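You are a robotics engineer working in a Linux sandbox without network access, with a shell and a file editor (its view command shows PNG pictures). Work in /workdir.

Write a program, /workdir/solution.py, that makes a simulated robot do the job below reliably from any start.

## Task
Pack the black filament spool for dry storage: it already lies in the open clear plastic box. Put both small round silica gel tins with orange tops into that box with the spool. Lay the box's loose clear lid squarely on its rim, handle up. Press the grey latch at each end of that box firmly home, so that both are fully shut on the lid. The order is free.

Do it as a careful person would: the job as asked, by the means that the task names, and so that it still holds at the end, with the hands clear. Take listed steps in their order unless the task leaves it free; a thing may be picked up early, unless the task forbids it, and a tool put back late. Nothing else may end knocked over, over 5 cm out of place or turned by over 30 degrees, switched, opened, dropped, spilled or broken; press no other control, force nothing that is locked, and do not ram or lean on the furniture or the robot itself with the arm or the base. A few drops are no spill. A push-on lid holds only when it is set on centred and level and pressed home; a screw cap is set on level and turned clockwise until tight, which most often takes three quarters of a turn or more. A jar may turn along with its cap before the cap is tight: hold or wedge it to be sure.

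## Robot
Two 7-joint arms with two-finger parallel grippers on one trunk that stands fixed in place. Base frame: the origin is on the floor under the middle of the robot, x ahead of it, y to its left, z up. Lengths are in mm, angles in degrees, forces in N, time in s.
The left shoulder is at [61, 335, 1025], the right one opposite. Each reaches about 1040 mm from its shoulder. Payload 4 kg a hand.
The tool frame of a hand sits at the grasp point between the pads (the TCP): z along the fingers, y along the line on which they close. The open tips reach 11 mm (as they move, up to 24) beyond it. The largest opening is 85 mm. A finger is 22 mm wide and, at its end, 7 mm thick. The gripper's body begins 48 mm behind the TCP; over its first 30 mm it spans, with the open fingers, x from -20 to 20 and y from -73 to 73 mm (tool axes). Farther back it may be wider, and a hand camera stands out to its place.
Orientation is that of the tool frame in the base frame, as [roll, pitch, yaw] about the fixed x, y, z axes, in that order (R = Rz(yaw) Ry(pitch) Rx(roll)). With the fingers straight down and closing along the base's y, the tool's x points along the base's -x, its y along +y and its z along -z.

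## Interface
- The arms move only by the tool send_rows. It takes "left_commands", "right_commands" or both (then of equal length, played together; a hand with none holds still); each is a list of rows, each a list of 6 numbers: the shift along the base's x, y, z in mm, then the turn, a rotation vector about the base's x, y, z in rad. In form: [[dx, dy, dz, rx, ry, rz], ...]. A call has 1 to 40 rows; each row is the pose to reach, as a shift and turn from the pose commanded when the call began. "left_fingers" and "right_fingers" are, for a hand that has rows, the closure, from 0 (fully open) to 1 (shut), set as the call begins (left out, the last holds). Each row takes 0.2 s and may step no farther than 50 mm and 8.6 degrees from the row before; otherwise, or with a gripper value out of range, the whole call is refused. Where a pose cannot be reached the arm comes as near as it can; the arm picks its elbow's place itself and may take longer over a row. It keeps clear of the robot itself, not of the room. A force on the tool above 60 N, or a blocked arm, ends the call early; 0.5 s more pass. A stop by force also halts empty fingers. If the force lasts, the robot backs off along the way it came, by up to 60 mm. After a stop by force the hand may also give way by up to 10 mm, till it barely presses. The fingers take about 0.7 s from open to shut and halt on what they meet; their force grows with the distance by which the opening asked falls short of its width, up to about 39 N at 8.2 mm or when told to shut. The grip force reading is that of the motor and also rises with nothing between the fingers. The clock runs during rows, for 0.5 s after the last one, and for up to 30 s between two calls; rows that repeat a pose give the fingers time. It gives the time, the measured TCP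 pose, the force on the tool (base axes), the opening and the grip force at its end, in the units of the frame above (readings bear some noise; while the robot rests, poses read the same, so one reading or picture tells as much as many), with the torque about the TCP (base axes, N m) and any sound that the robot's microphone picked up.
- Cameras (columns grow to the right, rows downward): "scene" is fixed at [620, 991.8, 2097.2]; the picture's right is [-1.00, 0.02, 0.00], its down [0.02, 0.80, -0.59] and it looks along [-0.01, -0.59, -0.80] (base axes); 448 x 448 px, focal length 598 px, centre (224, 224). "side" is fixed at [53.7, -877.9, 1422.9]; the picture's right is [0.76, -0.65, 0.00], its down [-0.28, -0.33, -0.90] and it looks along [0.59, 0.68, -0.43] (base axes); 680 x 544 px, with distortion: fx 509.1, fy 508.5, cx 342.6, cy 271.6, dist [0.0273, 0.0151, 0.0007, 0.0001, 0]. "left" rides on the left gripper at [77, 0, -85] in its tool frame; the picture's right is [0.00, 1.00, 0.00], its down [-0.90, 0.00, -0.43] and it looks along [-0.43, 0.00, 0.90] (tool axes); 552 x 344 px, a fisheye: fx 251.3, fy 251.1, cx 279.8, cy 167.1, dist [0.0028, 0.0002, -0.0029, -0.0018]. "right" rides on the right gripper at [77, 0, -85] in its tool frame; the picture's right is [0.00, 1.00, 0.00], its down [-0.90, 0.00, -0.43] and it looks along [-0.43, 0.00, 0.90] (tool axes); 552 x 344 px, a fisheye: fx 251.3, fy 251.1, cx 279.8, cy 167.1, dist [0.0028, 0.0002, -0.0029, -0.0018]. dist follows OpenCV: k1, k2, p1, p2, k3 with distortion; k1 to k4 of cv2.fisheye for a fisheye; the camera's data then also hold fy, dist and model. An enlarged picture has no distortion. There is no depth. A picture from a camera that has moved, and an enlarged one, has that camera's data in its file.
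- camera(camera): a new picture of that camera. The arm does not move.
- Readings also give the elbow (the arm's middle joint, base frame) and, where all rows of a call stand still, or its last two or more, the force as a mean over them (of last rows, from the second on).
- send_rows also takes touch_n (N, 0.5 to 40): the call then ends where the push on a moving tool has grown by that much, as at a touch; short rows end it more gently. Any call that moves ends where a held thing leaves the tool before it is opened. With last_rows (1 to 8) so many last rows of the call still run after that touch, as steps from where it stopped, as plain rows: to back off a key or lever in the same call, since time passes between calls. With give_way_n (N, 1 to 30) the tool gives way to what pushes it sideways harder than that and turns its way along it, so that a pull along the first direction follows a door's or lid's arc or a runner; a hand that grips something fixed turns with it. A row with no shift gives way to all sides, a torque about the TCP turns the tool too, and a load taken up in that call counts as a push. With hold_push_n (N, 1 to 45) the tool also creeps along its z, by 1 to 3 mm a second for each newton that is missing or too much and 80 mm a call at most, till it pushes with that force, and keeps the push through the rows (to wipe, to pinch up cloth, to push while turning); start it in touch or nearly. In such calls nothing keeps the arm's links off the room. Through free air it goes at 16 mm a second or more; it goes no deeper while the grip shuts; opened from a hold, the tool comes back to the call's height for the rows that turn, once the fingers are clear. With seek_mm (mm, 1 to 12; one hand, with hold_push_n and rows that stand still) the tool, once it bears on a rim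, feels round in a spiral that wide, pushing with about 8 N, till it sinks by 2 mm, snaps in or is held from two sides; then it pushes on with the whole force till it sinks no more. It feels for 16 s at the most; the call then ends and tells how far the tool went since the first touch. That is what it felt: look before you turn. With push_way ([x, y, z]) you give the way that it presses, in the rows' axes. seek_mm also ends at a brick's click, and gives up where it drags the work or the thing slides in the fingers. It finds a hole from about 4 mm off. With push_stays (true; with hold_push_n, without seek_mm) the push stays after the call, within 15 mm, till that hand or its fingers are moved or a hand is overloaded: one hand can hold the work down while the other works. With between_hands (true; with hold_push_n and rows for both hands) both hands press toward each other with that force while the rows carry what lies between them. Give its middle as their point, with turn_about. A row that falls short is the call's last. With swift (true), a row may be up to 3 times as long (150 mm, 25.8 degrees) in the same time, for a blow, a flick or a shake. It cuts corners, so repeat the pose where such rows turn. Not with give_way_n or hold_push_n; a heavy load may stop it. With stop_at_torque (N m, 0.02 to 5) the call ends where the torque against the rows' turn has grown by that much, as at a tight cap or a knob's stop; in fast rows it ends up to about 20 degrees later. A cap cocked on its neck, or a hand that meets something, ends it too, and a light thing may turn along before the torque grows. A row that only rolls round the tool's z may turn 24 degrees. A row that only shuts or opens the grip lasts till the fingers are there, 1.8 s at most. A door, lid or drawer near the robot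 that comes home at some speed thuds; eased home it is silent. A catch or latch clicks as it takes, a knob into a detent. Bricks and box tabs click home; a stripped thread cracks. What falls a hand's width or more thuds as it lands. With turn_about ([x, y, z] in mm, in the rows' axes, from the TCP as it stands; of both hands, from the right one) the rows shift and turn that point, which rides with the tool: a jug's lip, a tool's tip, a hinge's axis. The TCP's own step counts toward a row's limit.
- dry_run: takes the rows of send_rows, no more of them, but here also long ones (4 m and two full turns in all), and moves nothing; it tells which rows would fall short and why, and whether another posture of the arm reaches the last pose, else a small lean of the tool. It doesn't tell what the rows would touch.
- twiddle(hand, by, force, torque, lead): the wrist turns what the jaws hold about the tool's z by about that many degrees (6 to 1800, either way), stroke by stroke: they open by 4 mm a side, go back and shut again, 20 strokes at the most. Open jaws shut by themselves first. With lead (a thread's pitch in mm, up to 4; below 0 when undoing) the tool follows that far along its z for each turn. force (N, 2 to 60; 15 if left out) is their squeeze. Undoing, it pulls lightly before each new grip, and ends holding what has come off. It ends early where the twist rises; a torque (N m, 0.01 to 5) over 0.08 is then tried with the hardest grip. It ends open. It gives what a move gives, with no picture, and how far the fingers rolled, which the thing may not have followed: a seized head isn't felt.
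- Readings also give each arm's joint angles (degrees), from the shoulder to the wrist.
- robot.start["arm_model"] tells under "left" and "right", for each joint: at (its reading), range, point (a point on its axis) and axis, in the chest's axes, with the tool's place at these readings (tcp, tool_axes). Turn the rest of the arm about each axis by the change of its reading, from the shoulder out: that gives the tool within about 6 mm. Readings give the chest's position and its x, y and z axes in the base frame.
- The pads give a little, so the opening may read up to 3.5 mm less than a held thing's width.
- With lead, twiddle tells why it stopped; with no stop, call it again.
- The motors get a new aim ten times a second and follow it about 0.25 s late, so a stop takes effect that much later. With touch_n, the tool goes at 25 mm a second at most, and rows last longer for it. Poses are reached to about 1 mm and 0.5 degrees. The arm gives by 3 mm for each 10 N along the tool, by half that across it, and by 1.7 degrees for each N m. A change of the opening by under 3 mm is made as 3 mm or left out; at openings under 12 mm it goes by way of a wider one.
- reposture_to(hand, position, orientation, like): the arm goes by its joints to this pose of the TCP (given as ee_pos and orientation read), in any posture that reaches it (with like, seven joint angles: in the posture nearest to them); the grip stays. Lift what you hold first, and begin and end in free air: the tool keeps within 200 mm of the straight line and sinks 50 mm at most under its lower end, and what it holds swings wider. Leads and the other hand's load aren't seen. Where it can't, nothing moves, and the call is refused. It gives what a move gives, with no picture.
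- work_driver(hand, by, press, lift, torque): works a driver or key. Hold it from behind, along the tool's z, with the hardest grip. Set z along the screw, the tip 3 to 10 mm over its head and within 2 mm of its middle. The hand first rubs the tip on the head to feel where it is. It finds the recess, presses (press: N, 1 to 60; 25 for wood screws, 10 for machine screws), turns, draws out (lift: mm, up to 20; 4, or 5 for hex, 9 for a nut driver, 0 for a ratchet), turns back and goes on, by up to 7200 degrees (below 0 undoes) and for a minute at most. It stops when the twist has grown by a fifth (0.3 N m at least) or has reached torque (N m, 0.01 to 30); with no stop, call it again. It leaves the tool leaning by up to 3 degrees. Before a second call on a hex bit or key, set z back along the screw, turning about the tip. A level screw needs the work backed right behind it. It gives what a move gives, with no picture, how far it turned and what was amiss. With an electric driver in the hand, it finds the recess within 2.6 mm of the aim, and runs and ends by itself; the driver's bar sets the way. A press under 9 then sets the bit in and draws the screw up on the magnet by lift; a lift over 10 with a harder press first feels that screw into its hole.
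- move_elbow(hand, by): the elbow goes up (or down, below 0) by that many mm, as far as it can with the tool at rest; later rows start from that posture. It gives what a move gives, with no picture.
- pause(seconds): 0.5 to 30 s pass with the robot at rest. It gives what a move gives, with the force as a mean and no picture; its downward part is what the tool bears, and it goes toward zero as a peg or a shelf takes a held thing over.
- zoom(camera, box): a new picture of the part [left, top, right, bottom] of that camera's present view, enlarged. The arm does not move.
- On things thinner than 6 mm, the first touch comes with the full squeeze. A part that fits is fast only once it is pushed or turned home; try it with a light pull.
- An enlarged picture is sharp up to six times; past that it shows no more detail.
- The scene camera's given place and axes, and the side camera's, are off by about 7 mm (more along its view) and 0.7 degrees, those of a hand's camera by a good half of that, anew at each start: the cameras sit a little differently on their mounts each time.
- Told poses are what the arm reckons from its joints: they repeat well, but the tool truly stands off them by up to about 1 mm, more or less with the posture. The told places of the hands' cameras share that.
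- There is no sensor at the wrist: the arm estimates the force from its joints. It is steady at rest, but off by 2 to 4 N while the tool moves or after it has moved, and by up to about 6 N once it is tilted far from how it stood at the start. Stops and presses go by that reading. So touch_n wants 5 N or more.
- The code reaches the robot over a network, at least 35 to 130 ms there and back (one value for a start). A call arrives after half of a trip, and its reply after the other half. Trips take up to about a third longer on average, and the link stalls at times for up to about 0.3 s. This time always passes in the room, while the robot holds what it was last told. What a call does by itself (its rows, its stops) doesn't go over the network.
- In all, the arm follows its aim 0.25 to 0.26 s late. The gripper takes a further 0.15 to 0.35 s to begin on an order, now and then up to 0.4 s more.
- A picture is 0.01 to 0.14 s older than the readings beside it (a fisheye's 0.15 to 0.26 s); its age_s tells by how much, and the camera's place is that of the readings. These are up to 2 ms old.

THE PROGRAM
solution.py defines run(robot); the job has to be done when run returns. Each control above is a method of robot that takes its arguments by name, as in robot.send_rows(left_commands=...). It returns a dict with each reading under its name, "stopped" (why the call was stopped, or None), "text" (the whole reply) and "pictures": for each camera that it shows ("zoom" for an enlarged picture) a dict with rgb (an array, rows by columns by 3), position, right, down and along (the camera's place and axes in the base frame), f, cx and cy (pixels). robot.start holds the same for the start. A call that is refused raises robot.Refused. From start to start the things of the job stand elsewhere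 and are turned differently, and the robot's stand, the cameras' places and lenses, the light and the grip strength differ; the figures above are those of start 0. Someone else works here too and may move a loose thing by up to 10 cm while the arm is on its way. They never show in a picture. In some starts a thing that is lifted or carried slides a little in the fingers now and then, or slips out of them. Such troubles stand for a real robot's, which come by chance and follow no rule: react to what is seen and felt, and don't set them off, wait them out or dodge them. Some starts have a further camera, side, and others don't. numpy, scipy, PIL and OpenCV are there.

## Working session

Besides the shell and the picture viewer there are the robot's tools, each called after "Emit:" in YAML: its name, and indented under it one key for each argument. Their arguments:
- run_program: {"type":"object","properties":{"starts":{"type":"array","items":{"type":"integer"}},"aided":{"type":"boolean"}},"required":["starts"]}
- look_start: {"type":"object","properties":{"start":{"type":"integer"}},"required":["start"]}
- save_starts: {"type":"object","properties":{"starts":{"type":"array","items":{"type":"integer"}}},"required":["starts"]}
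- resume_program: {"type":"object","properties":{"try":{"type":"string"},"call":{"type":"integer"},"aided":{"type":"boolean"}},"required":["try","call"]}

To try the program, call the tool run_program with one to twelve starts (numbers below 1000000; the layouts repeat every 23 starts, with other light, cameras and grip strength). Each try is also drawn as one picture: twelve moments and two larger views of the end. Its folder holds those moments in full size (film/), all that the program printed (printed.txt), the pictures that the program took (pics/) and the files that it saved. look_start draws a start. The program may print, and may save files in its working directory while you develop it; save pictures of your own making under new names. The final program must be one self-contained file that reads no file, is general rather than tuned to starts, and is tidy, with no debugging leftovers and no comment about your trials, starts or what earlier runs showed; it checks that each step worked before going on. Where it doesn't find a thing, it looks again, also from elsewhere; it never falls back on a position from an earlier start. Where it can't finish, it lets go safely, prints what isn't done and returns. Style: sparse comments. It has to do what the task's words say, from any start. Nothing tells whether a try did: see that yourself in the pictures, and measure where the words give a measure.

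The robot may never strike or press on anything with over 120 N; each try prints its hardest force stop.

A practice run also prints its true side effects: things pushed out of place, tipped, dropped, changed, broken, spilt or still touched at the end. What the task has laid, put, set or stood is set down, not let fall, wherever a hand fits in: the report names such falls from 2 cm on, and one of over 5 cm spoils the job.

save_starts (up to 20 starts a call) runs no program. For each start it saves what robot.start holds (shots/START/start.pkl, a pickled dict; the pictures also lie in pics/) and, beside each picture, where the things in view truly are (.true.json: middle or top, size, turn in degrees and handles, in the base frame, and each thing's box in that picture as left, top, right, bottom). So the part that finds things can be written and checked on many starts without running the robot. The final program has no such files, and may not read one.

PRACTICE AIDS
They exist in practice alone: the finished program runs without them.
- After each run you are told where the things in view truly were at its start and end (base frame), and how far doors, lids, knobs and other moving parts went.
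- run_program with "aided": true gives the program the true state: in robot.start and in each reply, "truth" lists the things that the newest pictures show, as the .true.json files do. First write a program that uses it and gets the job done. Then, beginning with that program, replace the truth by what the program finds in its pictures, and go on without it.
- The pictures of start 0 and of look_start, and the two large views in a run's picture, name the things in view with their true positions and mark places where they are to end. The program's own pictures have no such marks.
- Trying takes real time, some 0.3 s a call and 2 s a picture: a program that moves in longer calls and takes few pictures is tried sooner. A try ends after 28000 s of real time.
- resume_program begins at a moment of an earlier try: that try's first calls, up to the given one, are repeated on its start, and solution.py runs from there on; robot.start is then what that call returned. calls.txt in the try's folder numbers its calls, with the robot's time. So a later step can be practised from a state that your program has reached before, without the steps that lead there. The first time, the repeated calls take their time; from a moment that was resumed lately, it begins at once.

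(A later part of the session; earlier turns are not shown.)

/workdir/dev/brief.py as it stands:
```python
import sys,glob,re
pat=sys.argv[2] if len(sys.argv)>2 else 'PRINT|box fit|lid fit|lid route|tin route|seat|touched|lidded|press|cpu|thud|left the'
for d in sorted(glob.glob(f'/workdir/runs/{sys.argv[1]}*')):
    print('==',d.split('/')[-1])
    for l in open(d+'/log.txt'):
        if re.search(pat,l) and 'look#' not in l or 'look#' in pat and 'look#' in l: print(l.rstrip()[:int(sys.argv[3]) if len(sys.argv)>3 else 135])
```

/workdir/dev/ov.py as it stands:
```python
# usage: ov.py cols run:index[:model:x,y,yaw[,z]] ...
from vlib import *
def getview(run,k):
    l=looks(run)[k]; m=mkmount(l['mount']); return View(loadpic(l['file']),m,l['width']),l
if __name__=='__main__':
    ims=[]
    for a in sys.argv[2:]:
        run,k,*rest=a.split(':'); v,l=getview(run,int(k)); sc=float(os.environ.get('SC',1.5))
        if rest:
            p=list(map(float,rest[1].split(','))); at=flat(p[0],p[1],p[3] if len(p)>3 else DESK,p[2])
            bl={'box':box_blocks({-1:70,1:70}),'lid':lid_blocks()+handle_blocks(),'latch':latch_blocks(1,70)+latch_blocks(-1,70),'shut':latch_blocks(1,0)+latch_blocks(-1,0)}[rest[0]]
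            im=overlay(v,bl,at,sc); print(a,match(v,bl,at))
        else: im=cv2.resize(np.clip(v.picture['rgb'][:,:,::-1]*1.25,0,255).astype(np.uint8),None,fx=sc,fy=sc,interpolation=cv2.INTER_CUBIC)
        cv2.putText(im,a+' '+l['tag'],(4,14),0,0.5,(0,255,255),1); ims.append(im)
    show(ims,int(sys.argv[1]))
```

Emit:
run_program:
  starts: [0,4,8,9,10,11,14,20]

```text
start 0: the program ran to its end; ended at 376 s after 155 calls; force stops 0; side effects: none; picture: runs/022_start0/film.png
truly, at the start (base frame, mm): silica gel tin middle [584.0, 492.0, 751.0], turned 89.0 degrees; low storage box top [800.0, 100.0, 744.0], turned 0.0 degrees; silica gel tin middle [581.0, 275.0, 751.0], turned 94.0 degrees; low storage box lid middle [780.0, -400.0, 765.0], turned -90.0 degrees; low storage box rim top [800.0, 100.0, 980.0], turned 0.0 degrees; low storage box front latch middle [800.0, -182.0, 950.0], turned to 70.0 degrees (shut 0.0, open 70.0); low storage box back latch middle [800.0, 382.0, 950.0], turned to 70.0 degrees (shut 0.0, open 70.0)
truly, at the end (base frame, mm): silica gel tin middle [824.0, 224.0, 755.0], turned 74.0 degrees; low storage box top [799.0, 100.0, 744.0], turned 0.0 degrees; silica gel tin middle [874.0, 174.0, 755.0], turned 42.0 degrees; low storage box lid middle [798.0, 102.0, 993.0], turned 0.0 degrees; low storage box rim top [799.0, 100.0, 980.0], turned 0.0 degrees; low storage box front latch middle [799.0, -153.0, 972.0], turned to 0.1 degrees (shut 0.0, open 70.0); low storage box back latch middle [800.0, 353.0, 972.0], turned to 0.1 degrees (shut 0.0, open 70.0); low storage box middle [799.0, 100.0, 860.0], turned 0.0 degrees; filament spool middle [809.0, -8.0, 775.0], turned 0.0 degrees
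truly, parts that move: low storage box front latch turns from 0 (shut) to 70 (open) degrees: 70 at the start, -0 to 70 on the way, 0.1 at the end; low storage box back latch turns from 0 (shut) to 70 (open) degrees: 70 at the start, -0 to 70 on the way, 0.1 at the end; mouse wheel turns from 0 (shut) to 360 (open) degrees: 0 at the start, 0 to 0 on the way, 0 at the end; office chair seat turns from 0 (shut) to 360 (open) degrees: -0 at the start, -0 to -0 on the way, -0 at the end; left desk unit top drawer slides from 0 (shut) to 400 (open) mm: 0 at the start, 0 to 0 on the way, 0 at the end; left desk unit fourth drawer slides from 0 (shut) to 400 (open) mm: 0 at the start, 0 to 0 on the way, 0 at the end; orange organiser top row left drawer slides from 0 (shut) to 80 (open) mm: 0 at the start, 0 to 0 on the way, 0 at the end; portal printer print head slides from -135 (shut) to 135 (open) mm: -110 at the start, -110 to -110 on the way, -110 at the end
268 The box was moved.
292 The right arm fell short of its goal.
300 While backing off, the right arm fell short of its goal.
326 The right arm fell short of its goal.
335 While backing off, the right arm fell short of its goal.
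369 The right arm fell short of its goal.
376 While backing off, the right arm fell short of its goal.
376 Not done: the latches are not both shut.

start 4: the program ran to its end; ended at 253 s after 100 calls; force stops 0; side effects: none; picture: runs/022_start4/film.png
truly, at the start (base frame, mm): silica gel tin middle [92.0, 658.0, 751.0], turned -45.0 degrees; low storage box top [495.0, 566.0, 744.0], turned 45.0 degrees; silica gel tin middle [195.0, 559.0, 751.0], turned -41.0 degrees; low storage box lid middle [834.0, 198.0, 765.0], turned -45.0 degrees; low storage box rim top [495.0, 566.0, 980.0], turned 45.0 degrees; low storage box front latch middle [695.0, 366.0, 950.0], turned to 70.0 degrees (shut 0.0, open 70.0); low storage box back latch middle [295.0, 765.0, 950.0], turned to 70.0 degrees (shut 0.0, open 70.0)
truly, at the end (base frame, mm): silica gel tin middle [373.0, 616.0, 755.0], turned -52.0 degrees; low storage box top [497.0, 565.0, 744.0], turned 45.0 degrees; silica gel tin middle [480.0, 651.0, 755.0], turned -16.0 degrees; low storage box lid middle [496.0, 565.0, 993.0], turned 46.0 degrees; low storage box rim top [497.0, 565.0, 980.0], turned 45.0 degrees; low storage box front latch middle [677.0, 387.0, 972.0], turned to 0.0 degrees (shut 0.0, open 70.0); low storage box back latch middle [317.0, 743.0, 972.0], turned to 0.0 degrees (shut 0.0, open 70.0); filament spool middle [581.0, 496.0, 775.0], turned 45.0 degrees; mouse mat middle [170.0, 926.0, 741.0], turned -42.0 degrees; mouse middle [110.0, 923.0, 761.0], turned -20.0 degrees; low storage box middle [497.0, 565.0, 860.0], turned 45.0 degrees; shaft coupler middle [1082.0, 355.0, 949.0], turned -45.0 degrees; shaft coupler middle [1108.0, 334.0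, 949.0], turned -62.0 degrees
truly, parts that move: low storage box front latch turns from 0 (shut) to 70 (open) degrees: 70 at the start, -0 to 70 on the way, 0 at the end; low storage box back latch turns from 0 (shut) to 70 (open) degrees: 70 at the start, -0 to 70 on the way, 0 at the end; mouse wheel turns from 0 (shut) to 360 (open) degrees: 0 at the start, 0 to 0 on the way, 0 at the end; left desk unit top drawer slides from 0 (shut) to 400 (open) mm: 0 at the start, 0 to 0 on the way, 0 at the end; left desk unit fourth drawer slides from 0 (shut) to 400 (open) mm: 0 at the start, 0 to 0 on the way, 0 at the end; middle desk unit top drawer slides from 0 (shut) to 400 (open) mm: 0 at the start, 0 to 0 on the way, 0 at the end; middle desk unit fourth drawer slides from 0 (shut) to 400 (open) mm: 0 at the start, 0 to 0 on the way, 0 at the end; middle desk unit middle drawer slides from 0 (shut) to 400 (open) mm: 0 at the start, 0 to 0 on the way, 0 at the end

start 8: the program ran to its end; ended at 297 s after 123 calls; force stops 0; side effects: none; picture: runs/022_start8/film.png
truly, at the start (base frame, mm): silica gel tin middle [530.0, 500.0, 751.0], turned -90.0 degrees; low storage box top [750.0, 150.0, 744.0], turned 0.0 degrees; silica gel tin middle [530.0, 430.0, 751.0], turned -90.0 degrees; low storage box lid middle [700.0, -337.0, 765.0], turned -94.0 degrees; low storage box rim top [750.0, 150.0, 980.0], turned 0.0 degrees; low storage box front latch middle [750.0, -132.0, 950.0], turned to 70.0 degrees (shut 0.0, open 70.0); low storage box back latch middle [750.0, 432.0, 950.0], turned to 70.0 degrees (shut 0.0, open 70.0)
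truly, at the end (base frame, mm): silica gel tin middle [728.0, 277.0, 755.0], turned -83.0 degrees; low storage box top [753.0, 151.0, 744.0], turned 1.0 degrees; silica gel tin middle [776.0, 229.0, 755.0], turned -135.0 degrees; low storage box lid middle [751.0, 153.0, 993.0], turned 1.0 degrees; low storage box rim top [753.0, 151.0, 980.0], turned 1.0 degrees; low storage box front latch middle [756.0, -102.0, 972.0], turned to 0.0 degrees (shut 0.0, open 70.0); low storage box back latch middle [751.0, 404.0, 972.0], turned to 0.0 degrees (shut 0.0, open 70.0); shaft coupler middle [1016.0, -414.0, 949.0], turned -90.0 degrees; filament spool middle [764.0, 43.0, 775.0], turned 1.0 degrees; mouse mat middle [775.0, 635.0, 741.0], turned -87.0 degrees; mouse middle [730.0, 675.0, 761.0], turned -65.0 degrees; shaft coupler middle [1019.0, -448.0, 949.0], turned -107.0 degrees; bed spring middle [1014.0, -411.0, 884.0], turned -97.0 degrees; low storage box middle [753.0, 151.0, 860.0], turned 1.0 degrees; bed spring middle [1013.0, -437.0, 884.0], turned -87.0 degrees; orange organiser top row left drawer middle [1054.0, -448.0, 948.0], slid to 0.0 (shut 0.0, open 80.0)
truly, parts that move: low storage box front latch turns from 0 (shut) to 70 (open) degrees: 70 at the start, 0 to 70 on the way, 0 at the end; low storage box back latch turns from 0 (shut) to 70 (open) degrees: 70 at the start, -0 to 70 on the way, 0 at the end; mouse wheel turns from 0 (shut) to 360 (open) degrees: 0 at the start, 0 to 0 on the way, 0 at the end; office chair seat turns from 0 (shut) to 360 (open) degrees: -0 at the start, -0 to -0 on the way, -0 at the end; left desk unit top drawer slides from 0 (shut) to 400 (open) mm: 0 at the start, 0 to 0 on the way, 0 at the end; left desk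 unit fourth drawer slides from 0 (shut) to 400 (open) mm: 0 at the start, 0 to 0 on the way, 0 at the end; orange organiser top row left drawer slides from 0 (shut) to 80 (open) mm: 0 at the start, 0 to 0 on the way, 0 at the end; middle desk unit top drawer slides from 0 (shut) to 400 (open) mm: 0 at the start, 0 to 0 on the way, 0 at the end
48 The left hand missed its grip.

start 9: the program ran to its end; ended at 340 s after 155 calls; force stops 0; side effects: none; picture: runs/022_start9/film.png
truly, at the start (base frame, mm): silica gel tin middle [92.0, 658.0, 751.0], turned -45.0 degrees; low storage box top [495.0, 566.0, 744.0], turned 45.0 degrees; silica gel tin middle [276.0, 491.0, 751.0], turned 124.0 degrees; low storage box lid middle [834.0, 198.0, 765.0], turned -45.0 degrees; low storage box rim top [495.0, 566.0, 980.0], turned 45.0 degrees; low storage box front latch middle [695.0, 366.0, 950.0], turned to 70.0 degrees (shut 0.0, open 70.0); low storage box back latch middle [295.0, 765.0, 950.0], turned to 70.0 degrees (shut 0.0, open 70.0)
truly, at the end (base frame, mm): silica gel tin middle [367.0, 621.0, 755.0], turned -45.0 degrees; low storage box top [491.0, 566.0, 744.0], turned 45.0 degrees; silica gel tin middle [470.0, 684.0, 755.0], turned 105.0 degrees; low storage box lid middle [492.0, 566.0, 993.0], turned 45.0 degrees; low storage box rim top [491.0, 566.0, 980.0], turned 45.0 degrees; low storage box front latch middle [690.0, 366.0, 950.0], turned to 70.0 degrees (shut 0.0, open 70.0); low storage box back latch middle [292.0, 766.0, 950.0], turned to 70.0 degrees (shut 0.0, open 70.0); low storage box middle [491.0, 566.0, 860.0], turned 45.0 degrees; filament spool middle [575.0, 496.0, 775.0], turned 45.0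 degrees
truly, parts that move: low storage box front latch turns from 0 (shut) to 70 (open) degrees: 70 at the start, 70 to 70 on the way, 70 at the end; low storage box back latch turns from 0 (shut) to 70 (open) degrees: 70 at the start, 70 to 70 on the way, 70 at the end; desk light power switch slides from 0 (shut) to 14 (open) mm: 14 at the start, 14 to 14 on the way, 14 at the end; mouse wheel turns from 0 (shut) to 360 (open) degrees: 0 at the start, 0 to 0 on the way, 0 at the end; left desk unit top drawer slides from 0 (shut) to 400 (open) mm: 0 at the start, 0 to 0 on the way, 0 at the end; left desk unit fourth drawer slides from 0 (shut) to 400 (open) mm: 0 at the start, 0 to 0 on the way, 0 at the end; left desk unit middle drawer slides from 0 (shut) to 400 (open) mm: 0 at the start, 0 to 0 on the way, 0 at the end; middle desk unit top drawer slides from 0 (shut) to 400 (open) mm: 0 at the start, 0 to 0 on the way, 0 at the end
250 The left hand missed its grip.
265 The left hand missed its grip.
279 The left hand missed its grip.
294 The left hand missed its grip.
308 The left hand missed its grip.
322 The left hand missed its grip.
337 The left hand missed its grip.
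340 Not done: the lid does not lie squarely on the box, and the latches are open.

start 10: the program ran to its end; ended at 284 s after 124 calls; force stops 0; side effects: box low lid is still touched; picture: runs/022_start10/film.png
truly, at the start (base frame, mm): silica gel tin middle [577.0, 531.0, 751.0], turned -90.0 degrees; low storage box top [800.0, 150.0, 744.0], turned 0.0 degrees; silica gel tin middle [588.0, 312.0, 751.0], turned 161.0 degrees; low storage box lid middle [780.0, -350.0, 765.0], turned -90.0 degrees; low storage box rim top [800.0, 150.0, 980.0], turned 0.0 degrees; low storage box front latch middle [800.0, -132.0, 950.0], turned to 70.0 degrees (shut 0.0, open 70.0); low storage box back latch middle [800.0, 432.0, 950.0], turned to 70.0 degrees (shut 0.0, open 70.0)
truly, at the end (base frame, mm): silica gel tin middle [825.0, 271.0, 755.0], turned -104.0 degrees; low storage box top [802.0, 146.0, 744.0], turned 1.0 degrees; silica gel tin middle [877.0, 222.0, 755.0], turned 162.0 degrees; low storage box lid middle [804.0, 148.0, 994.0], turned 1.0 degrees; low storage box rim top [802.0, 146.0, 980.0], turned 1.0 degrees; low storage box front latch middle [805.0, -107.0, 972.0], turned to 0.3 degrees (shut 0.0, open 70.0); low storage box back latch middle [799.0, 400.0, 972.0], turned to 0.1 degrees (shut 0.0, open 70.0); low storage box middle [802.0, 146.0, 860.0], turned 1.0 degrees; filament spool middle [813.0, 38.0, 775.0], turned 1.0 degrees; left desk unit top drawer middle [778.0, 0.0, 627.0], slid to 0.0 (shut 0.0, open 400.0); car outline ornament middle [1115.0, 40.0, 779.0], turned -90.0 degrees
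truly, parts that move: low storage box front latch turns from 0 (shut) to 70 (open) degrees: 70 at the start, -0 to 70 on the way, 0.3 at the end; low storage box back latch turns from 0 (shut) to 70 (open) degrees: 70 at the start, -0 to 70 on the way, 0.1 at the end; mouse wheel turns from 0 (shut) to 360 (open) degrees: 0 at the start, 0 to 0 on the way, 0 at the end; desk light power switch slides from 0 (shut) to 14 (open) mm: 14 at the start, 14 to 14 on the way, 14 at the end; office chair seat turns from 0 (shut) to 360 (open) degrees: -0 at the start, -0 to -0 on the way, -0 at the end; left desk unit top drawer slides from 0 (shut) to 400 (open) mm: 0 at the start, 0 to 0 on the way, 0 at the end; left desk unit fourth drawer slides from 0 (shut) to 400 (open) mm: 0 at the start, 0 to 0 on the way, 0 at the end; orange organiser top row left drawer slides from 0 (shut) to 80 (open) mm: 0 at the start, 0 to 0 on the way, 0 at the end
270 The right arm fell short of its goal.
273 While backing off, the right arm stopped: stopped in row 3 (right hand): the arm was blocked; the commanded pose is now the measur
275 The right arm stopped: stopped in row 3 (right hand): the arm was blocked; the commanded pose is now the measured one.
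277 While backing off, the right arm stopped: stopped in row 4 (right hand): the arm was blocked; the commanded pose is now the measur
278 The right arm stopped: stopped in row 3 (right hand): the arm was blocked; the commanded pose is now the measured one.
280 While backing off, the right arm stopped: stopped in row 4 (right hand): the arm was blocked; the commanded pose is now the measur
282 The right arm stopped: stopped in row 3 (right hand): the arm was blocked; the commanded pose is now the measured one.
284 While backing off, the right arm stopped: stopped in row 4 (right hand): the arm was blocked; the commanded pose is now the measur
284 Not done: the latches are not both shut.

start 11: the program ran to its end; ended at 304 s after 117 calls; force stops 0; side effects: none; picture: runs/022_start11/film.png
truly, at the start (base frame, mm): silica gel tin middle [226.0, 539.0, 751.0], turned 50.0 degrees; low storage box top [495.0, 566.0, 744.0], turned 45.0 degrees; silica gel tin middle [141.0, 608.0, 751.0], turned -45.0 degrees; low storage box lid middle [834.0, 198.0, 765.0], turned -45.0 degrees; low storage box rim top [495.0, 566.0, 980.0], turned 45.0 degrees; low storage box front latch middle [695.0, 366.0, 950.0], turned to 70.0 degrees (shut 0.0, open 70.0); low storage box back latch middle [295.0, 765.0, 950.0], turned to 70.0 degrees (shut 0.0, open 70.0); low storage box middle [495.0, 566.0, 860.0], turned 45.0 degrees
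truly, at the end (base frame, mm): silica gel tin middle [433.0, 629.0, 755.0], turned 43.0 degrees; low storage box top [490.0, 570.0, 744.0], turned 45.0 degrees; silica gel tin middle [435.0, 696.0, 755.0], turned 50.0 degrees; low storage box lid middle [491.0, 570.0, 993.0], turned 46.0 degrees; low storage box rim top [490.0, 570.0, 980.0], turned 45.0 degrees; low storage box front latch middle [691.0, 372.0, 950.0], turned to 70.0 degrees (shut 0.0, open 70.0); low storage box back latch middle [290.0, 769.0, 950.0], turned to 70.0 degrees (shut 0.0, open 70.0); low storage box middle [490.0, 570.0, 860.0], turned 45.0 degrees
truly, parts that move: low storage box front latch turns from 0 (shut) to 70 (open) degrees: 70 at the start, 70 to 70 on the way, 70 at the end; low storage box back latch turns from 0 (shut) to 70 (open) degrees: 70 at the start, 70 to 70 on the way, 70 at the end; left desk unit top drawer slides from 0 (shut) to 400 (open) mm: 0 at the start, 0 to 0 on the way, 0 at the end; left desk unit fourth drawer slides from 0 (shut) to 400 (open) mm: 0 at the start, 0 to 0 on the way, 0 at the end; middle desk unit top drawer slides from 0 (shut) to 400 (open) mm: 0 at the start, 0 to 0 on the way, 0 at the end; middle desk unit fourth drawer slides from 0 (shut) to 400 (open) mm: 0 at the start, 0 to 0 on the way, 0 at the end; middle desk unit middle drawer slides from 0 (shut) to 400 (open) mm: 0 at the start, 0 to 0 on the way, 0 at the end; portal printer power switch slides from 0 (shut) to 14 (open) mm: 0 at the start, 0 to 0 on the way, 0 at the end
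248 The left arm could not change its posture: it found no way there; nothing moved.
304 The lid is out of reach.
304 The lid is out of reach.
304 Not done: the lid does not lie squarely on the box, and the latches are open.

start 14: the program ran to its end; ended at 289 s after 113 calls; force stops 0; side effects: none; picture: runs/022_start14/film.png
truly, at the start (base frame, mm): silica gel tin middle [92.0, 658.0, 751.0], turned -45.0 degrees; low storage box top [495.0, 566.0, 744.0], turned 45.0 degrees; silica gel tin middle [242.0, 511.0, 751.0], turned 12.0 degrees; low storage box lid middle [834.0, 198.0, 765.0], turned -45.0 degrees; low storage box rim top [495.0, 566.0, 980.0], turned 45.0 degrees; low storage box front latch middle [694.0, 366.0, 950.0], turned to 70.0 degrees (shut 0.0, open 70.0); low storage box back latch middle [295.0, 765.0, 950.0], turned to 70.0 degrees (shut 0.0, open 70.0)
truly, at the end (base frame, mm): silica gel tin middle [371.0, 619.0, 755.0], turned -45.0 degrees; low storage box top [495.0, 567.0, 744.0], turned 45.0 degrees; silica gel tin middle [350.0, 445.0, 751.0], turned 13.0 degrees; low storage box lid middle [497.0, 567.0, 993.0], turned 45.0 degrees; low storage box rim top [495.0, 567.0, 980.0], turned 45.0 degrees; low storage box front latch middle [675.0, 389.0, 972.0], turned to 0.0 degrees (shut 0.0, open 70.0); low storage box back latch middle [315.0, 745.0, 972.0], turned to 0.0 degrees (shut 0.0, open 70.0); filament spool middle [579.0, 498.0, 775.0], turned 45.0 degrees; mouse mat middle [169.0, 926.0, 741.0], turned -42.0 degrees; mouse middle [109.0, 923.0, 761.0], turned -20.0 degrees; low storage box middle [495.0, 567.0, 860.0], turned 45.0 degrees; shaft coupler middle [1082.0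, 356.0, 949.0], turned -45.0 degrees; shaft coupler middle [1108.0, 334.0, 949.0], turned -62.0 degrees
truly, parts that move: low storage box front latch turns from 0 (shut) to 70 (open) degrees: 70 at the start, 0 to 70 on the way, 0 at the end; low storage box back latch turns from 0 (shut) to 70 (open) degrees: 70 at the start, -0 to 70 on the way, 0 at the end; mouse wheel turns from 0 (shut) to 360 (open) degrees: 0 at the start, 0 to 0 on the way, 0 at the end; left desk unit top drawer slides from 0 (shut) to 400 (open) mm: 0 at the start, 0 to 0 on the way, 0 at the end; left desk unit fourth drawer slides from 0 (shut) to 400 (open) mm: 0 at the start, 0 to 0 on the way, 0 at the end; left desk unit middle drawer slides from 0 (shut) to 400 (open) mm: 0 at the start, 0 to 0 on the way, 0 at the end; middle desk unit top drawer slides from 0 (shut) to 400 (open) mm: 0 at the start, 0 to 0 on the way, 0 at the end; middle desk unit fourth drawer slides from 0 (shut) to 400 (open) mm: 0 at the start, 0 to 0 on the way, 0 at the end
130 The left hand missed its grip.
143 A tin is out of reach.
149 A tin is out of reach.
149 Not done: the tins are not both in the box.

start 20: the program ran to its end; ended at 259 s after 105 calls; force stops 0; side effects: none; picture: runs/022_start20/film.png
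truly, at the start (base frame, mm): silica gel tin middle [532.0, 259.0, 751.0], turned 96.0 degrees; low storage box top [750.0, 100.0, 744.0], turned 0.0 degrees; silica gel tin middle [530.0, 380.0, 751.0], turned -90.0 degrees; low storage box lid middle [730.0, -400.0, 765.0], turned -90.0 degrees; low storage box rim top [750.0, 100.0, 980.0], turned 0.0 degrees; low storage box front latch middle [750.0, -182.0, 950.0], turned to 70.0 degrees (shut 0.0, open 70.0); low storage box back latch middle [750.0, 382.0, 950.0], turned to 70.0 degrees (shut 0.0, open 70.0)
truly, at the end (base frame, mm): silica gel tin middle [826.0, 177.0, 755.0], turned 37.0 degrees; low storage box top [752.0, 99.0, 744.0], turned 0.0 degrees; silica gel tin middle [777.0, 225.0, 755.0], turned -90.0 degrees; low storage box lid middle [751.0, 101.0, 993.0], turned 0.0 degrees; low storage box rim top [752.0, 99.0, 980.0], turned 0.0 degrees; low storage box front latch middle [753.0, -154.0, 972.0], turned to 0.0 degrees (shut 0.0, open 70.0); low storage box back latch middle [750.0, 352.0, 972.0], turned to 0.0 degrees (shut 0.0, open 70.0); shaft coupler middle [1017.0, -464.0, 949.0], turned -90.0 degrees; filament spool middle [762.0, -9.0, 775.0], turned 0.0 degrees; mouse mat middle [775.0, 585.0, 741.0], turned -87.0 degrees; mouse middle [730.0, 625.0, 761.0], turned -65.0 degrees; shaft coupler middle [1019.0, -498.0, 949.0], turned -107.0 degrees; bed spring middle [1014.0, -461.0, 884.0], turned -97.0 degrees; low storage box middle [752.0, 99.0, 860.0], turned 0.0 degrees; bed spring middle [1013.0, -487.0, 884.0], turned -87.0 degrees; orange organiser top row left drawer middle [1054.0, -498.0, 948.0], slid to 0.0 (shut 0.0, open 80.0)
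truly, parts that move: low storage box front latch turns from 0 (shut) to 70 (open) degrees: 70 at the start, -0 to 70 on the way, 0 at the end; low storage box back latch turns from 0 (shut) to 70 (open) degrees: 70 at the start, -0 to 70 on the way, 0 at the end; mouse wheel turns from 0 (shut) to 360 (open) degrees: 0 at the start, 0 to 0 on the way, 0 at the end; left desk unit top drawer slides from 0 (shut) to 400 (open) mm: 0 at the start, 0 to 0 on the way, 0 at the end; left desk unit fourth drawer slides from 0 (shut) to 400 (open) mm: 0 at the start, 0 to 0 on the way, 0 at the end; orange organiser top row left drawer slides from 0 (shut) to 80 (open) mm: 0 at the start, 0 to 0 on the way, 0 at the end; middle desk unit top drawer slides from 0 (shut) to 400 (open) mm: 0 at the start, 0 to 0 on the way, 0 at the end; middle desk unit fourth drawer slides from 0 (shut) to 400 (open) mm: 0 at the start, 0 to 0 on the way, 0 at the end
```

```bash
cd /workdir; for s in 0 10; do echo == $s; grep -A60 "lid route" runs/022_start$s/log.txt | grep -v "look#" | cut -c1-190 | head -34; done; echo; for s in 9 11; do echo == $s; grep -A60 "lid route" runs/022_start$s/log.txt | cut -c1-190 | head -30; done
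```

```text
== 0
  136 lid route right 20.2 None [30 1 0] [<636.6 -351.3 1090.0 |64.6> <636.6 -351.3 811.3 |64.6> <672.4 -376.3 786.9 |64.6> <672.1 -376.3 808.5 |63.6> <652.2 -386.3 808.5 |63.6> <652.2 -386.
  142 lid seen <779.2 -402.2 740.0 |90.6> 0.36
  142 follow 0.83 0.83 0.47
  152 grasp 10.1 <672.7 -376.6 787.4 |64.7> [-1.65 -0.61 3.4]
  167 follow 0.57 0.57 1.96
  172   >> call 69 [] stopped in row 6 (right hand): the force on the tool changed by as much as was a
  172 touched [-0.38 0.25 11.8] [-1.00 -1.00 -5.6]
  181 seat 8 [0.22 -1.25 0.30] 9.4
  190 view right [799 101 980] 30 [<718.5 -42.5 1230.7 |60.6> 9.5 None]
  195 view right [799 101 980] -30 [<634.9 98.9 1230.7 |0.6> 16.3 [55 40.8 25.1 27.9 9.3 81 -38.9]]
  206 lid seen <797.6 103.9 968.0 |0.0> 0.51
  206 lidded <800.5 101.5 740.0 |0.0> [0.61 0.49] <-2.1 -0.9 228.0 |0.3> [0.57 0.48] 4.1
  206 latch route left 36.0 [0.11 43.0 55 76 -92 77 95]
  215 latch route right 10.7 None
  219 follow 0.64 0.64 2.02
  232   >> call 88 ['heard: click'] None
  236   >> call 89 ['heard: click'] None
  255 press [17.1 32.1] -3.6
  260 lid route right 4.0 None [20 -1 0] [<759.4 -45.9 1090.0 |-16.8> <759.4 -45.9 1043.8 |-16.8> <776.3 -5.9 1019.0 |-16.8> <776.3 -6.2 1040.5 |-17.5> <777.7 -5.1 1040.5 |-17.8> <777.7 -5.1
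  260 park left [<400.9 335.3 1190.0 |-60.0> 373 None]
  268 follow 0.19 0.42 448
  268 PRINT The box was moved.
  270 view right [779 103 980] 30 [<700.7 -40.8 1230.7 |61.4> 8.0 None]
  274 view right [779 103 980] -30 [<615.0 99.3 1230.7 |1.4> 8.0 None]
  277 lid seen <801.9 101.3 968.0 |0.4> 0.44
  277 lidded <811.7 80.4 740.0 |179.6> [0.27 0.38] <12.5 -19.4 228.0 |-178.7> [0.46 0.40] 29.7
  277 lid route right 4.1 None [20 -1 180] [<761.9 -47.0 1090.0 |-16.3> <761.9 -47.0 1043.8 |-16.3> <778.3 -6.9 1019.0 |-16.3> <778.3 -7.1 1040.5 |-16.9> <788.2 -26.1 1040.5 |-18.3> <788.2 -
  282 follow 0.42 0.42 1.07
  289 grasp 9.4 <778.4 -8.0 1016.3 |-16.6> [-0.42 -3.0 0.06]
  292 PRINT The right arm fell short of its goal.
  300 PRINT While backing off, the right arm fell short of its goal.
  300 view right [812 80 980] 30 [<727.1 -60.4 1230.7 |59.0> 11.3 None]
  304 view right [812 80 980] -30 [<647.5 83.3 1230.7 |-1.0> 8.5 None]
  307 lid seen <800.5 95.7 968.0 |0.4> 0.46
== 10
  130 lid route right 22.7 [-18.2 20.9 -51 112 -85 -54 -11.1] [20 -1 0] [<633.1 -310.3 1090.0 |-107.1> <633.1 -310.3 811.8 |-107.1> <673.0 -327.3 787.0 |-107.1> <672.7 -327.3 808.5 |-107.7> 
  141 lid seen <781.2 -350.2 740.0 |90.0> 0.54
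  141 follow 0.62 0.62 1.69
  150 grasp 9.6 <673.0 -327.5 786.7 |-107.3> [-1.71 1.34 3.7]
  164 follow 0.51 0.51 4.1
  170   >> call 68 [] stopped in row 10 (right hand): the force on the tool changed by as much as was 
  170 touched [0.38 0.07 -0.02] [-0.83 1.36 2.29]
  179 seat 8 [0.88 -1.23 0.58] 9.6
  186 view left [799 150 980] 30 [<641.7 104.0 1230.7 |16.4> 8.0 None]
  186 park right [<503.2 -334.2 1190.0 |0.0> 381 None]
  194 view left [799 150 980] -30 [<680.3 263.6 1230.7 |-43.6> 8.0 None]
  197 lid seen <799.3 151.2 968.0 |0.3> 0.55
  197 lidded <800.8 147.4 740.0 |0.5> [0.52 0.53] <-1.5 3.6 228.0 |-0.3> [0.49 0.55] 5.2
  197 latch route left 37.9 [-0.29 53 74 71 -106 92 93]
  205 latch route right 14.8 None
  209 follow 0.42 0.43 513
  221   >> call 87 ['heard: click'] None
  225   >> call 88 ['heard: click'] None
  246   >> call 105 [] stopped in row 3 (left hand): the arm was blocked (hand on something outside); t
  246 press [18.1 33.5] -5.6
  250 lid route right 5.1 None [20 -1 0] [<760.0 4.6 1090.0 |-17.0> <760.0 4.6 1043.8 |-17.0> <776.9 44.5 1019.0 |-17.0> <776.9 44.3 1040.5 |-17.6> <779.0 40.6 1040.5 |-17.3> <779.0 40.6 104
  250 park left [<384.5 444.4 1190.0 |0.0> 411 [-59 -1.68 -33.9 82 -5.1 90 24.6]]
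  261 follow 0.18 0.39 533
  268 grasp 9.6 <777.9 41.6 1013.5 |-17.0> [-2.36 -3.5 2.66]
  270 PRINT The right arm fell short of its goal.
  273   >> call 118 [] stopped in row 3 (right hand): the arm was blocked; the commanded pose is now th
  273 PRINT While backing off, the right arm stopped: stopped in row 3 (right hand): the arm was blocked; the commanded pose is now the measured one.
  273 view left [801 147 980] 30 [<558.8 77.1 1142.3 |16.2> 16.0 None]
  273 park right [<503.2 -334.2 1190.0 |0.0> 382 None]
  275   >> call 119 [] stopped in row 3 (right hand): the arm was blocked; the commanded pose is now th
  275 PRINT The right arm stopped: stopped in row 3 (right hand): the arm was blocked; the commanded pose is now the measured one.
  277   >> call 120 [] stopped in row 4 (right hand): the arm was blocked; the commanded pose is now th
  277 PRINT While backing off, the right arm stopped: stopped in row 4 (right hand): the arm was blocked; the commanded pose is now the measured one.
  277 view left [801 147 980] 30 [<558.8 77.1 1142.3 |16.2> 16.0 None]

== 9
  173 lid route left 17.3 None [30 -1 0] [<697.7 130.0 1090.0 |-70.3> <697.7 130.0 811.3 |-70.3> <740.6 137.8 786.9 |-70.3> <740.5 137.6 808.5 |-71.3> <739.5 122.5 808.5 |-71.3> <739.5 122.5
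  179 look#25 call 78 lay_lid.carry_lid left
  179 lid seen <832.3 197.3 740.0 |135.4> 0.45
  179 look#26 call 79 carry_lid.follow_box scene
  179 follow 0.62 0.62 2.59
  188 grasp 10.0 <740.3 139.0 788.1 |-70.1> [-0.19 2.58 1.02]
  202 look#27 call 86 carry_lid.follow_box scene
  202 follow 0.45 0.35 430
  207   >> call 88 [] stopped in row 8 (left hand): the force on the tool changed by as much as was as
  207 touched [-0.23 -1.34 3.0] [0.90 -5.0 -2.10]
  216 seat 8 [-0.63 -1.34 1.40] 10.0
  223 view left [495 564 980] 30 [<437.0 472.3 1259.4 |57.9> 10.1 [-35.5 -0.06 -32.2 75 23.6 88 -52]]
  229 look#28 call 96 lid_is_square.views left
  229 view left [495 564 980] -30 [<386.3 568.2 1259.4 |-2.1> 4.0 None]
  232 look#29 call 98 lid_is_square.views left
  232 lid seen <514.3 543.1 968.0 |45.0> 0.57
  232 lidded <491.3 564.5 740.0 |45.1> [0.54 0.40] <1.2 -31.8 228.0 |-0.1> [0.56 0.57] 32.1
  232 lid route left 14.8 [45.1 57 69 63 9.2 89 -18.8] [30 -1 0] [<579.9 408.2 1090.0 |19.5> <579.9 408.2 1043.3 |19.5> <572.3 451.2 1018.9 |19.5> <572.5 451.0 1040.5 |18.5> <549.3 472.7 104
  241 look#30 call 101 carry_lid.follow_box scene
  241 follow 0.52 0.52 8.4
  248 grasp 0.00 <572.4 451.1 1018.7 |19.6> [2.37 -2.82 3.2]
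  250 PRINT The left hand missed its grip.
  254 lid route left 8.2 None [30 -1 0] [<579.9 408.2 1090.0 |19.5> <579.9 408.2 1043.3 |19.5> <572.3 451.2 1018.9 |19.5> <572.5 451.0 1040.5 |18.5> <549.3 472.7 1040.5 |18.6> <549.3 472.7 1
  255 look#31 call 109 carry_lid.follow_box scene
  255 follow 0.51 0.39 193
  263 grasp 0.00 <572.6 451.1 1019.0 |19.6> [0.35 -4.5 1.90]
  265 PRINT The left hand missed its grip.
  268 lid route left 8.2 None [30 -1 0] [<579.9 408.2 1090.0 |19.5> <579.9 408.2 1043.3 |19.5> <572.3 451.2 1018.9 |19.5> <572.5 451.0 1040.5 |18.5> <549.3 472.7 1040.5 |18.6> <549.3 472.7 1
  270 look#32 call 117 carry_lid.follow_box scene
  270 follow 0.52 0.52 8.3
== 11
  194 lid route left 18.9 [34.4 25.0 2.13 97 -98 -36.0 146] [30 -1 0] [<699.7 133.7 1090.0 |-70.6> <699.7 133.7 811.3 |-70.6> <742.7 141.3 786.9 |-70.6> <742.5 141.1 808.5 |-71.6> <741.3 125
  201 look#23 call 79 lay_lid.carry_lid left
  201 lid seen <835.5 200.3 740.0 |135.2> 0.37
  201 look#24 call 80 carry_lid.follow_box scene
  201 follow 0.76 0.76 0.84
  211 grasp 9.7 <742.9 141.4 786.4 |-70.5> [-1.58 0.95 -0.16]
  224 look#25 call 87 carry_lid.follow_box scene
  224 follow 0.54 0.54 0.68
  229   >> call 89 [] stopped in row 6 (left hand): the force on the tool changed by as much as was as
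  229 touched [0.37 -0.33 13.1] [0.40 -2.30 -0.30]
  238 seat 8 [0.27 -0.83 1.00] 9.9
  245 view left [496 568 980] 30 [<438.5 476.3 1259.4 |58.1> 9.9 None]
  248 look#26 call 96 lid_is_square.views left
  248 view left [496 568 980] -30 [<387.4 572.1 1259.4 |-1.9> 12.4 [-123 20.5 -101 73 6.9 84 28.6]]
  248 PRINT The left arm could not change its posture: it found no way there; nothing moved.
  248 lid route left 12.6 None [30 1 0] [<561.1 432.6 1090.0 |-161.0> <561.1 432.6 1044.1 |-161.0> <553.6 475.7 1019.9 |-161.0> <553.8 475.5 1041.5 |-162.0> <553.5 476.3 1042.3 |-161.7> <553
  255 look#27 call 98 carry_lid.follow_box scene
  255 follow 0.59 0.59 3.1
  262 grasp 9.9 <553.8 476.0 1018.2 |-161.1> [0.98 -2.95 2.08]
  266 look#28 call 104 carry_lid.follow_box scene
  266 follow 0.55 0.57 24.6
  269   >> call 106 [] stopped in row 6 (left hand): the force on the tool changed by as much as was as
  269 touched [0.17 -0.03 9.7] [-1.00 -2.60 -1.00]
  278 seat 8 [0.67 0.47 1.10] 9.9
  286 view left [496 568 980] 30 [<438.5 476.3 1259.4 |58.1> 10.1 None]
  292 look#29 call 113 lid_is_square.views left
  292 view left [496 568 980] -30 [<447.9 570.1 1215.9 |-1.9> 14.5 [-73 15.6 -49.5 65 3.6 89 28.9]]
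  304 look#30 call 116 lid_is_square.views left
  304 lid seen <490.6 570.8 968.0 |46.0> 0.58
  304 lidded <395.2 564.7 740.0 |134.7> [-0.12 0.48] <-63.0 -72.5 228.0 |-88.9> [0.58 0.61] 489
```

```bash
cd /workdir; grep -v "look#" runs/022_start14/log.txt | cut -c1-170 | sed -n '14,50p'; echo; grep -B8 -A8 "missed" runs/022_start8/log.txt | grep -v "look#"| cut -c1-170; cd dev; python3 brief.py 022 'box fit|lid fit|lidded|press' 120
```

```text
   42 follow 0.78 0.78 3.1
   48   >> call 18 [] stopped in row 7 (left hand): the force on the tool changed by as much as was as
   48 placed 46.4 [1.82 0.34 5.8] [-0.20 0.00 1.10]
   53 view left [496 566 980] 0 [<453.4 543.8 1275.9 |27.9> 5.4 None]
   61 box seen <497.1 566.4 740.0 |44.9> 0.79
   61 box fit left <497.0 566.7 740.0 |44.8> [0.79] [0.75] {-1: 70, 1: 70}
   61 tins [[[373 622] 0.46] [[244 514] 0.32]]
   61 tin route right 77 [67 38.1 1.47 66 -42.1 38.1 56] [[<245.6 504.8 766.1 |97.5> 50] [<350.1 398.2 766.1 |90.0> 50]]
   72 follow 0.81 0.81 1.75
   76 tins [[[243 515] 0.58]]
   84 grasp 47.7 <243.9 506.2 766.4 |97.5> [1.95 1.27 -0.13]
   90 placed 47.7 [0.04 -0.24 0.03] [1.90 -0.20 1.40]
   96 view left [497 567 980] 0 [<401.1 516.0 1259.4 |27.8> 5.5 None]
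   98 box seen <497.8 567.7 740.0 |44.9> 0.77
   98 box fit left <497.9 567.7 740.0 |45.0> [0.77] [0.73] {-1: 70, 1: 70}
   98 tins [[[374 622] 0.46] [[350 404] 0.24]]
   98 tin route left 37.3 [-35.6 14.9 -72 108 -136 -97 43.8] [[<350.1 396.1 767.4 |90.0> 40.0] [<409.6 689.0 776.5 |90.0> 30.0]]
   98 park right [<403.5 -334.3 1190.0 |0.0> 533 None]
  118 follow 0.82 0.82 1.96
  121 tins [[[351 405] 0.57]]
  128 grasp 0.00 <350.7 397.2 767.6 |90.0> [0.23 0.31 1.14]
  130 PRINT The left hand missed its grip.
  136 view left [498 568 980] 0 [<402.0 516.9 1259.4 |27.9> 10.8 [-105 29.2 -127 81 -135 -92 143]]
  143 box seen <495.5 568.0 740.0 |45.0> 0.78
  143 box fit left <495.5 568.3 740.0 |45.0> [0.78] [0.75] {-1: 70, 1: 70}
  143 tins [[[372 623] 0.45] [[352 449] 0.28]]
  143 PRINT A tin is out of reach.
  143 view left [495 568 980] 0 [<399.7 517.2 1259.4 |28.1> 6.7 None]
  149 box seen <495.6 568.5 740.0 |45.0> 0.78
  149 box fit left <495.7 568.3 740.0 |44.9> [0.78] [0.75] {-1: 70, 1: 70}
  149 tins [[[372 622] 0.46] [[352 449] 0.26]]
  149 PRINT A tin is out of reach.
  149 PRINT Not done: the tins are not both in the box.
  149 lid seen <840.4 179.1 740.0 |134.7> 0.52
  149 lid seen <818.3 213.4 740.0 |135.0> 0.37
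  149 view left [840 179 740] 0 [<717.7 203.3 1097.7 |-11.2> 4.0 None]
  163 lid seen <836.0 199.4 740.0 |135.0> 0.55

   28 tins [[[1086 -18.9] 0.09] [[970 -276] 0.09] [[968 -371] 0.09]]
   28 tins [[[529 432] 0.35] [[528 502] 0.28]]
   28 tin route left 8.6 None [[<526.2 498.1 767.9 |60.0> 20.0] [<745.8 298.4 771.9 |45.0> 20.0]]
   35 follow 0.49 0.49 1.03
   39 tins [[[530 501] 0.56]]
   46 grasp 0.00 <527.2 497.3 767.9 |60.2> [-0.96 0.62 -0.62]
   48 PRINT The left hand missed its grip.
   54 view left [749 151 980] 0 [<644.4 179.3 1259.4 |-14.9> 4.0 None]
   58 box seen <749.8 151.5 740.0 |0.1> 0.78
   58 box fit left <749.7 151.5 740.0 |0.1> [0.78] [0.75] {-1: 70, 1: 70}
   58 tins []
   58 tins [[[543 533] 0.47] [[529 425] 0.45] [[533 -515] 0.19] [[522 -597] 0.12] [[522 -300] 0.08]]
   58 view left [543 533 751] 0 [<498.6 514.3 1126.9 |22.2> 0.00 None]
== 022_start0
   28 box fit left <799.0 99.1 740.0 |0.2> [0.76 0.74 0.73] [0.77 0.73 0.73] {-1: 70, 1: 70}
   66 box fit left <799.2 98.6 740.0 |0.3> [0.76] [0.75] {-1: 70, 1: 70}
  104 box fit left <799.0 98.9 740.0 |0.2> [0.76] [0.75] {-1: 70, 1: 70}
  128 box fit right <799.1 100.5 740.0 |0.0> [0.67 0.60 0.78] [0.74 0.62 0.84] {-1: 70, 1: 70}
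  136 lid fit <778.1 -400.2 740.0 |-89.9> [0.63 0.61] 0.58
  206 lidded <800.5 101.5 740.0 |0.0> [0.61 0.49] <-2.1 -0.9 228.0 |0.3> [0.57 0.48] 4.1
  255 press [17.1 32.1] -3.6
  277 lidded <811.7 80.4 740.0 |179.6> [0.27 0.38] <12.5 -19.4 228.0 |-178.7> [0.46 0.40] 29.7
  307 lidded <805.4 81.2 740.0 |179.3> [0.22 0.35] <5.8 -14.5 228.0 |-178.8> [0.57 0.44] 21.3
  354 lidded <794.2 80.8 740.0 |177.4> [0.22 0.38] <-3.3 -17.9 228.0 |-176.9> [0.55 0.39] 32.2
== 022_start10
   24 box fit left <800.1 149.8 740.0 |0.2> [0.76 0.76 0.75] [0.71 0.72 0.74] {-1: 70, 1: 70}
   62 box fit left <800.5 149.9 740.0 |0.2> [0.76] [0.73] {-1: 70, 1: 70}
   99 box fit left <799.8 150.1 740.0 |0.1> [0.76] [0.74] {-1: 70, 1: 70}
  122 box fit right <799.3 150.3 740.0 |0.2> [0.70 0.58 0.60] [0.75 0.60 0.80] {-1: 70, 1: 70}
  130 lid fit <779.4 -349.9 740.0 |-89.9> [0.66 0.69] 0.62
  197 lidded <800.8 147.4 740.0 |0.5> [0.52 0.53] <-1.5 3.6 228.0 |-0.3> [0.49 0.55] 5.2
  246 press [18.1 33.5] -5.6
== 022_start11
   25 box fit left <491.9 567.6 740.0 |44.9> [0.78 0.73 0.69] [0.74 0.71 0.71] {-1: 70, 1: 70}
   72 box fit left <492.3 568.0 740.0 |44.8> [0.75] [0.76] {-1: 70, 1: 70}
  118 box fit left <492.3 568.5 740.0 |44.7> [0.75] [0.75] {-1: 70, 1: 70}
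  180 box fit left <495.9 568.4 740.0 |44.8> [0.75] [0.75] {-1: 70, 1: 70}
  194 lid fit <834.5 198.9 740.0 |-45.1> [0.52 0.52] 0.60
  304 lidded <395.2 564.7 740.0 |134.7> [-0.12 0.48] <-63.0 -72.5 228.0 |-88.9> [0.58 0.61] 489
== 022_start14
   17 box fit left <495.8 566.2 740.0 |45.0> [0.79 0.73 0.77] [0.74 0.58 0.73] {-1: 70, 1: 70}
   61 box fit left <497.0 566.7 740.0 |44.8> [0.79] [0.75] {-1: 70, 1: 70}
   98 box fit left <497.9 567.7 740.0 |45.0> [0.77] [0.73] {-1: 70, 1: 70}
  143 box fit left <495.5 568.3 740.0 |45.0> [0.78] [0.75] {-1: 70, 1: 70}
  149 box fit left <495.7 568.3 740.0 |44.9> [0.78] [0.75] {-1: 70, 1: 70}
  167 lid fit <835.5 199.1 740.0 |-45.0> [0.55 0.58] 0.61
  235 lidded <495.7 569.1 740.0 |45.3> [0.54 0.45] <1.8 -3.1 228.0 |-0.1> [0.61 0.59] 4.2
  284 press [27.6 20.0] 5.2
== 022_start20
   25 box fit left <751.4 101.0 740.0 |0.0> [0.74 0.74 0.70] [0.75 0.75 0.73] {-1: 70, 1: 70}
   64 box fit left <751.6 101.3 740.0 |-0.1> [0.76] [0.76] {-1: 70, 1: 70}
  103 box fit left <751.7 100.5 740.0 |-0.0> [0.76] [0.76] {-1: 70, 1: 70}
  126 box fit right <748.4 101.8 740.0 |0.2> [0.70 0.62 0.81] [0.78 0.61 0.87] {-1: 70, 1: 70}
  135 lid fit <728.7 -397.6 740.0 |-89.9> [0.65 0.65] 0.68
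  208 lidded <750.6 102.6 740.0 |-0.1> [0.60 0.48] <-0.1 -0.9 228.0 |0.1> [0.60 0.46] 1.41
  254 press [20.0 29.5] 1.48
== 022_start4
   17 box fit left <495.5 563.7 740.0 |44.9> [0.78 0.72 0.73] [0.73 0.60 0.72] {-1: 70, 1: 70}
   61 box fit left <496.2 564.4 740.0 |44.8> [0.79] [0.76] {-1: 70, 1: 70}
  106 box fit left <497.1 565.9 740.0 |45.0> [0.67] [0.71] {-1: 70, 1: 70}
  139 lid fit <835.6 196.5 740.0 |-45.1> [0.58 0.60] 0.66
  196 lidded <497.9 564.6 740.0 |45.2> [0.54 0.44] <0.5 -2.6 228.0 |0.3> [0.62 0.59] 4.0
  247 press [30.1 21.1] 6.8
== 022_start8
   28 box fit left <749.3 151.3 740.0 |0.2> [0.78 0.75 0.74] [0.73 0.67 0.74] {-1: 70, 1: 70}
   58 box fit left <749.7 151.5 740.0 |0.1> [0.78] [0.75] {-1: 70, 1: 70}
   98 box fit left <749.8 151.2 740.0 |0.0> [0.78] [0.76] {-1: 70, 1: 70}
  139 box fit left <749.9 151.1 740.0 |0.1> [0.78] [0.75] {-1: 70, 1: 70}
  164 box fit right <748.7 152.5 740.0 |0.0> [0.69 0.60 0.78] [0.75 0.59 0.84] {-1: 70, 1: 70}
  172 lid fit <699.5 -335.0 740.0 |-93.9> [0.67 0.67] 0.61
  242 lidded <752.9 152.1 740.0 |0.5> [0.54 0.53] <-2.2 2.4 228.0 |-0.0> [0.51 0.51] 3.5
  292 press [20.5 26.8] 0.44
== 022_start9
   23 box fit left <494.1 564.8 740.0 |45.2> [0.39 0.58 0.70] [0.68 0.66 0.72] {-1: 70, 1: 70}
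   64 box fit left <494.5 564.0 740.0 |45.3> [0.76] [0.74] {-1: 70, 1: 70}
  107 box fit left <494.4 563.7 740.0 |45.3> [0.76] [0.74] {-1: 70, 1: 70}
  159 box fit left <494.8 564.2 740.0 |45.3> [0.76] [0.74] {-1: 70, 1: 70}
  173 lid fit <832.1 196.0 740.0 |-44.8> [0.48 0.59] 0.42
  232 lidded <491.3 564.5 740.0 |45.1> [0.54 0.40] <1.2 -31.8 228.0 |-0.1> [0.56 0.57] 32.1
```

```bash
cd /workdir/dev; SC=1.5 python3 ov.py 2 022_start9:28 022_start9:29 022_start9:29:lid:492,566,45,968 022_start9:29:lid:514.3,543.1,45,968
```

```text
022_start9:29:lid:492,566,45,968 0.5247965134827799
022_start9:29:lid:514.3,543.1,45,968 0.5399005500838606
```

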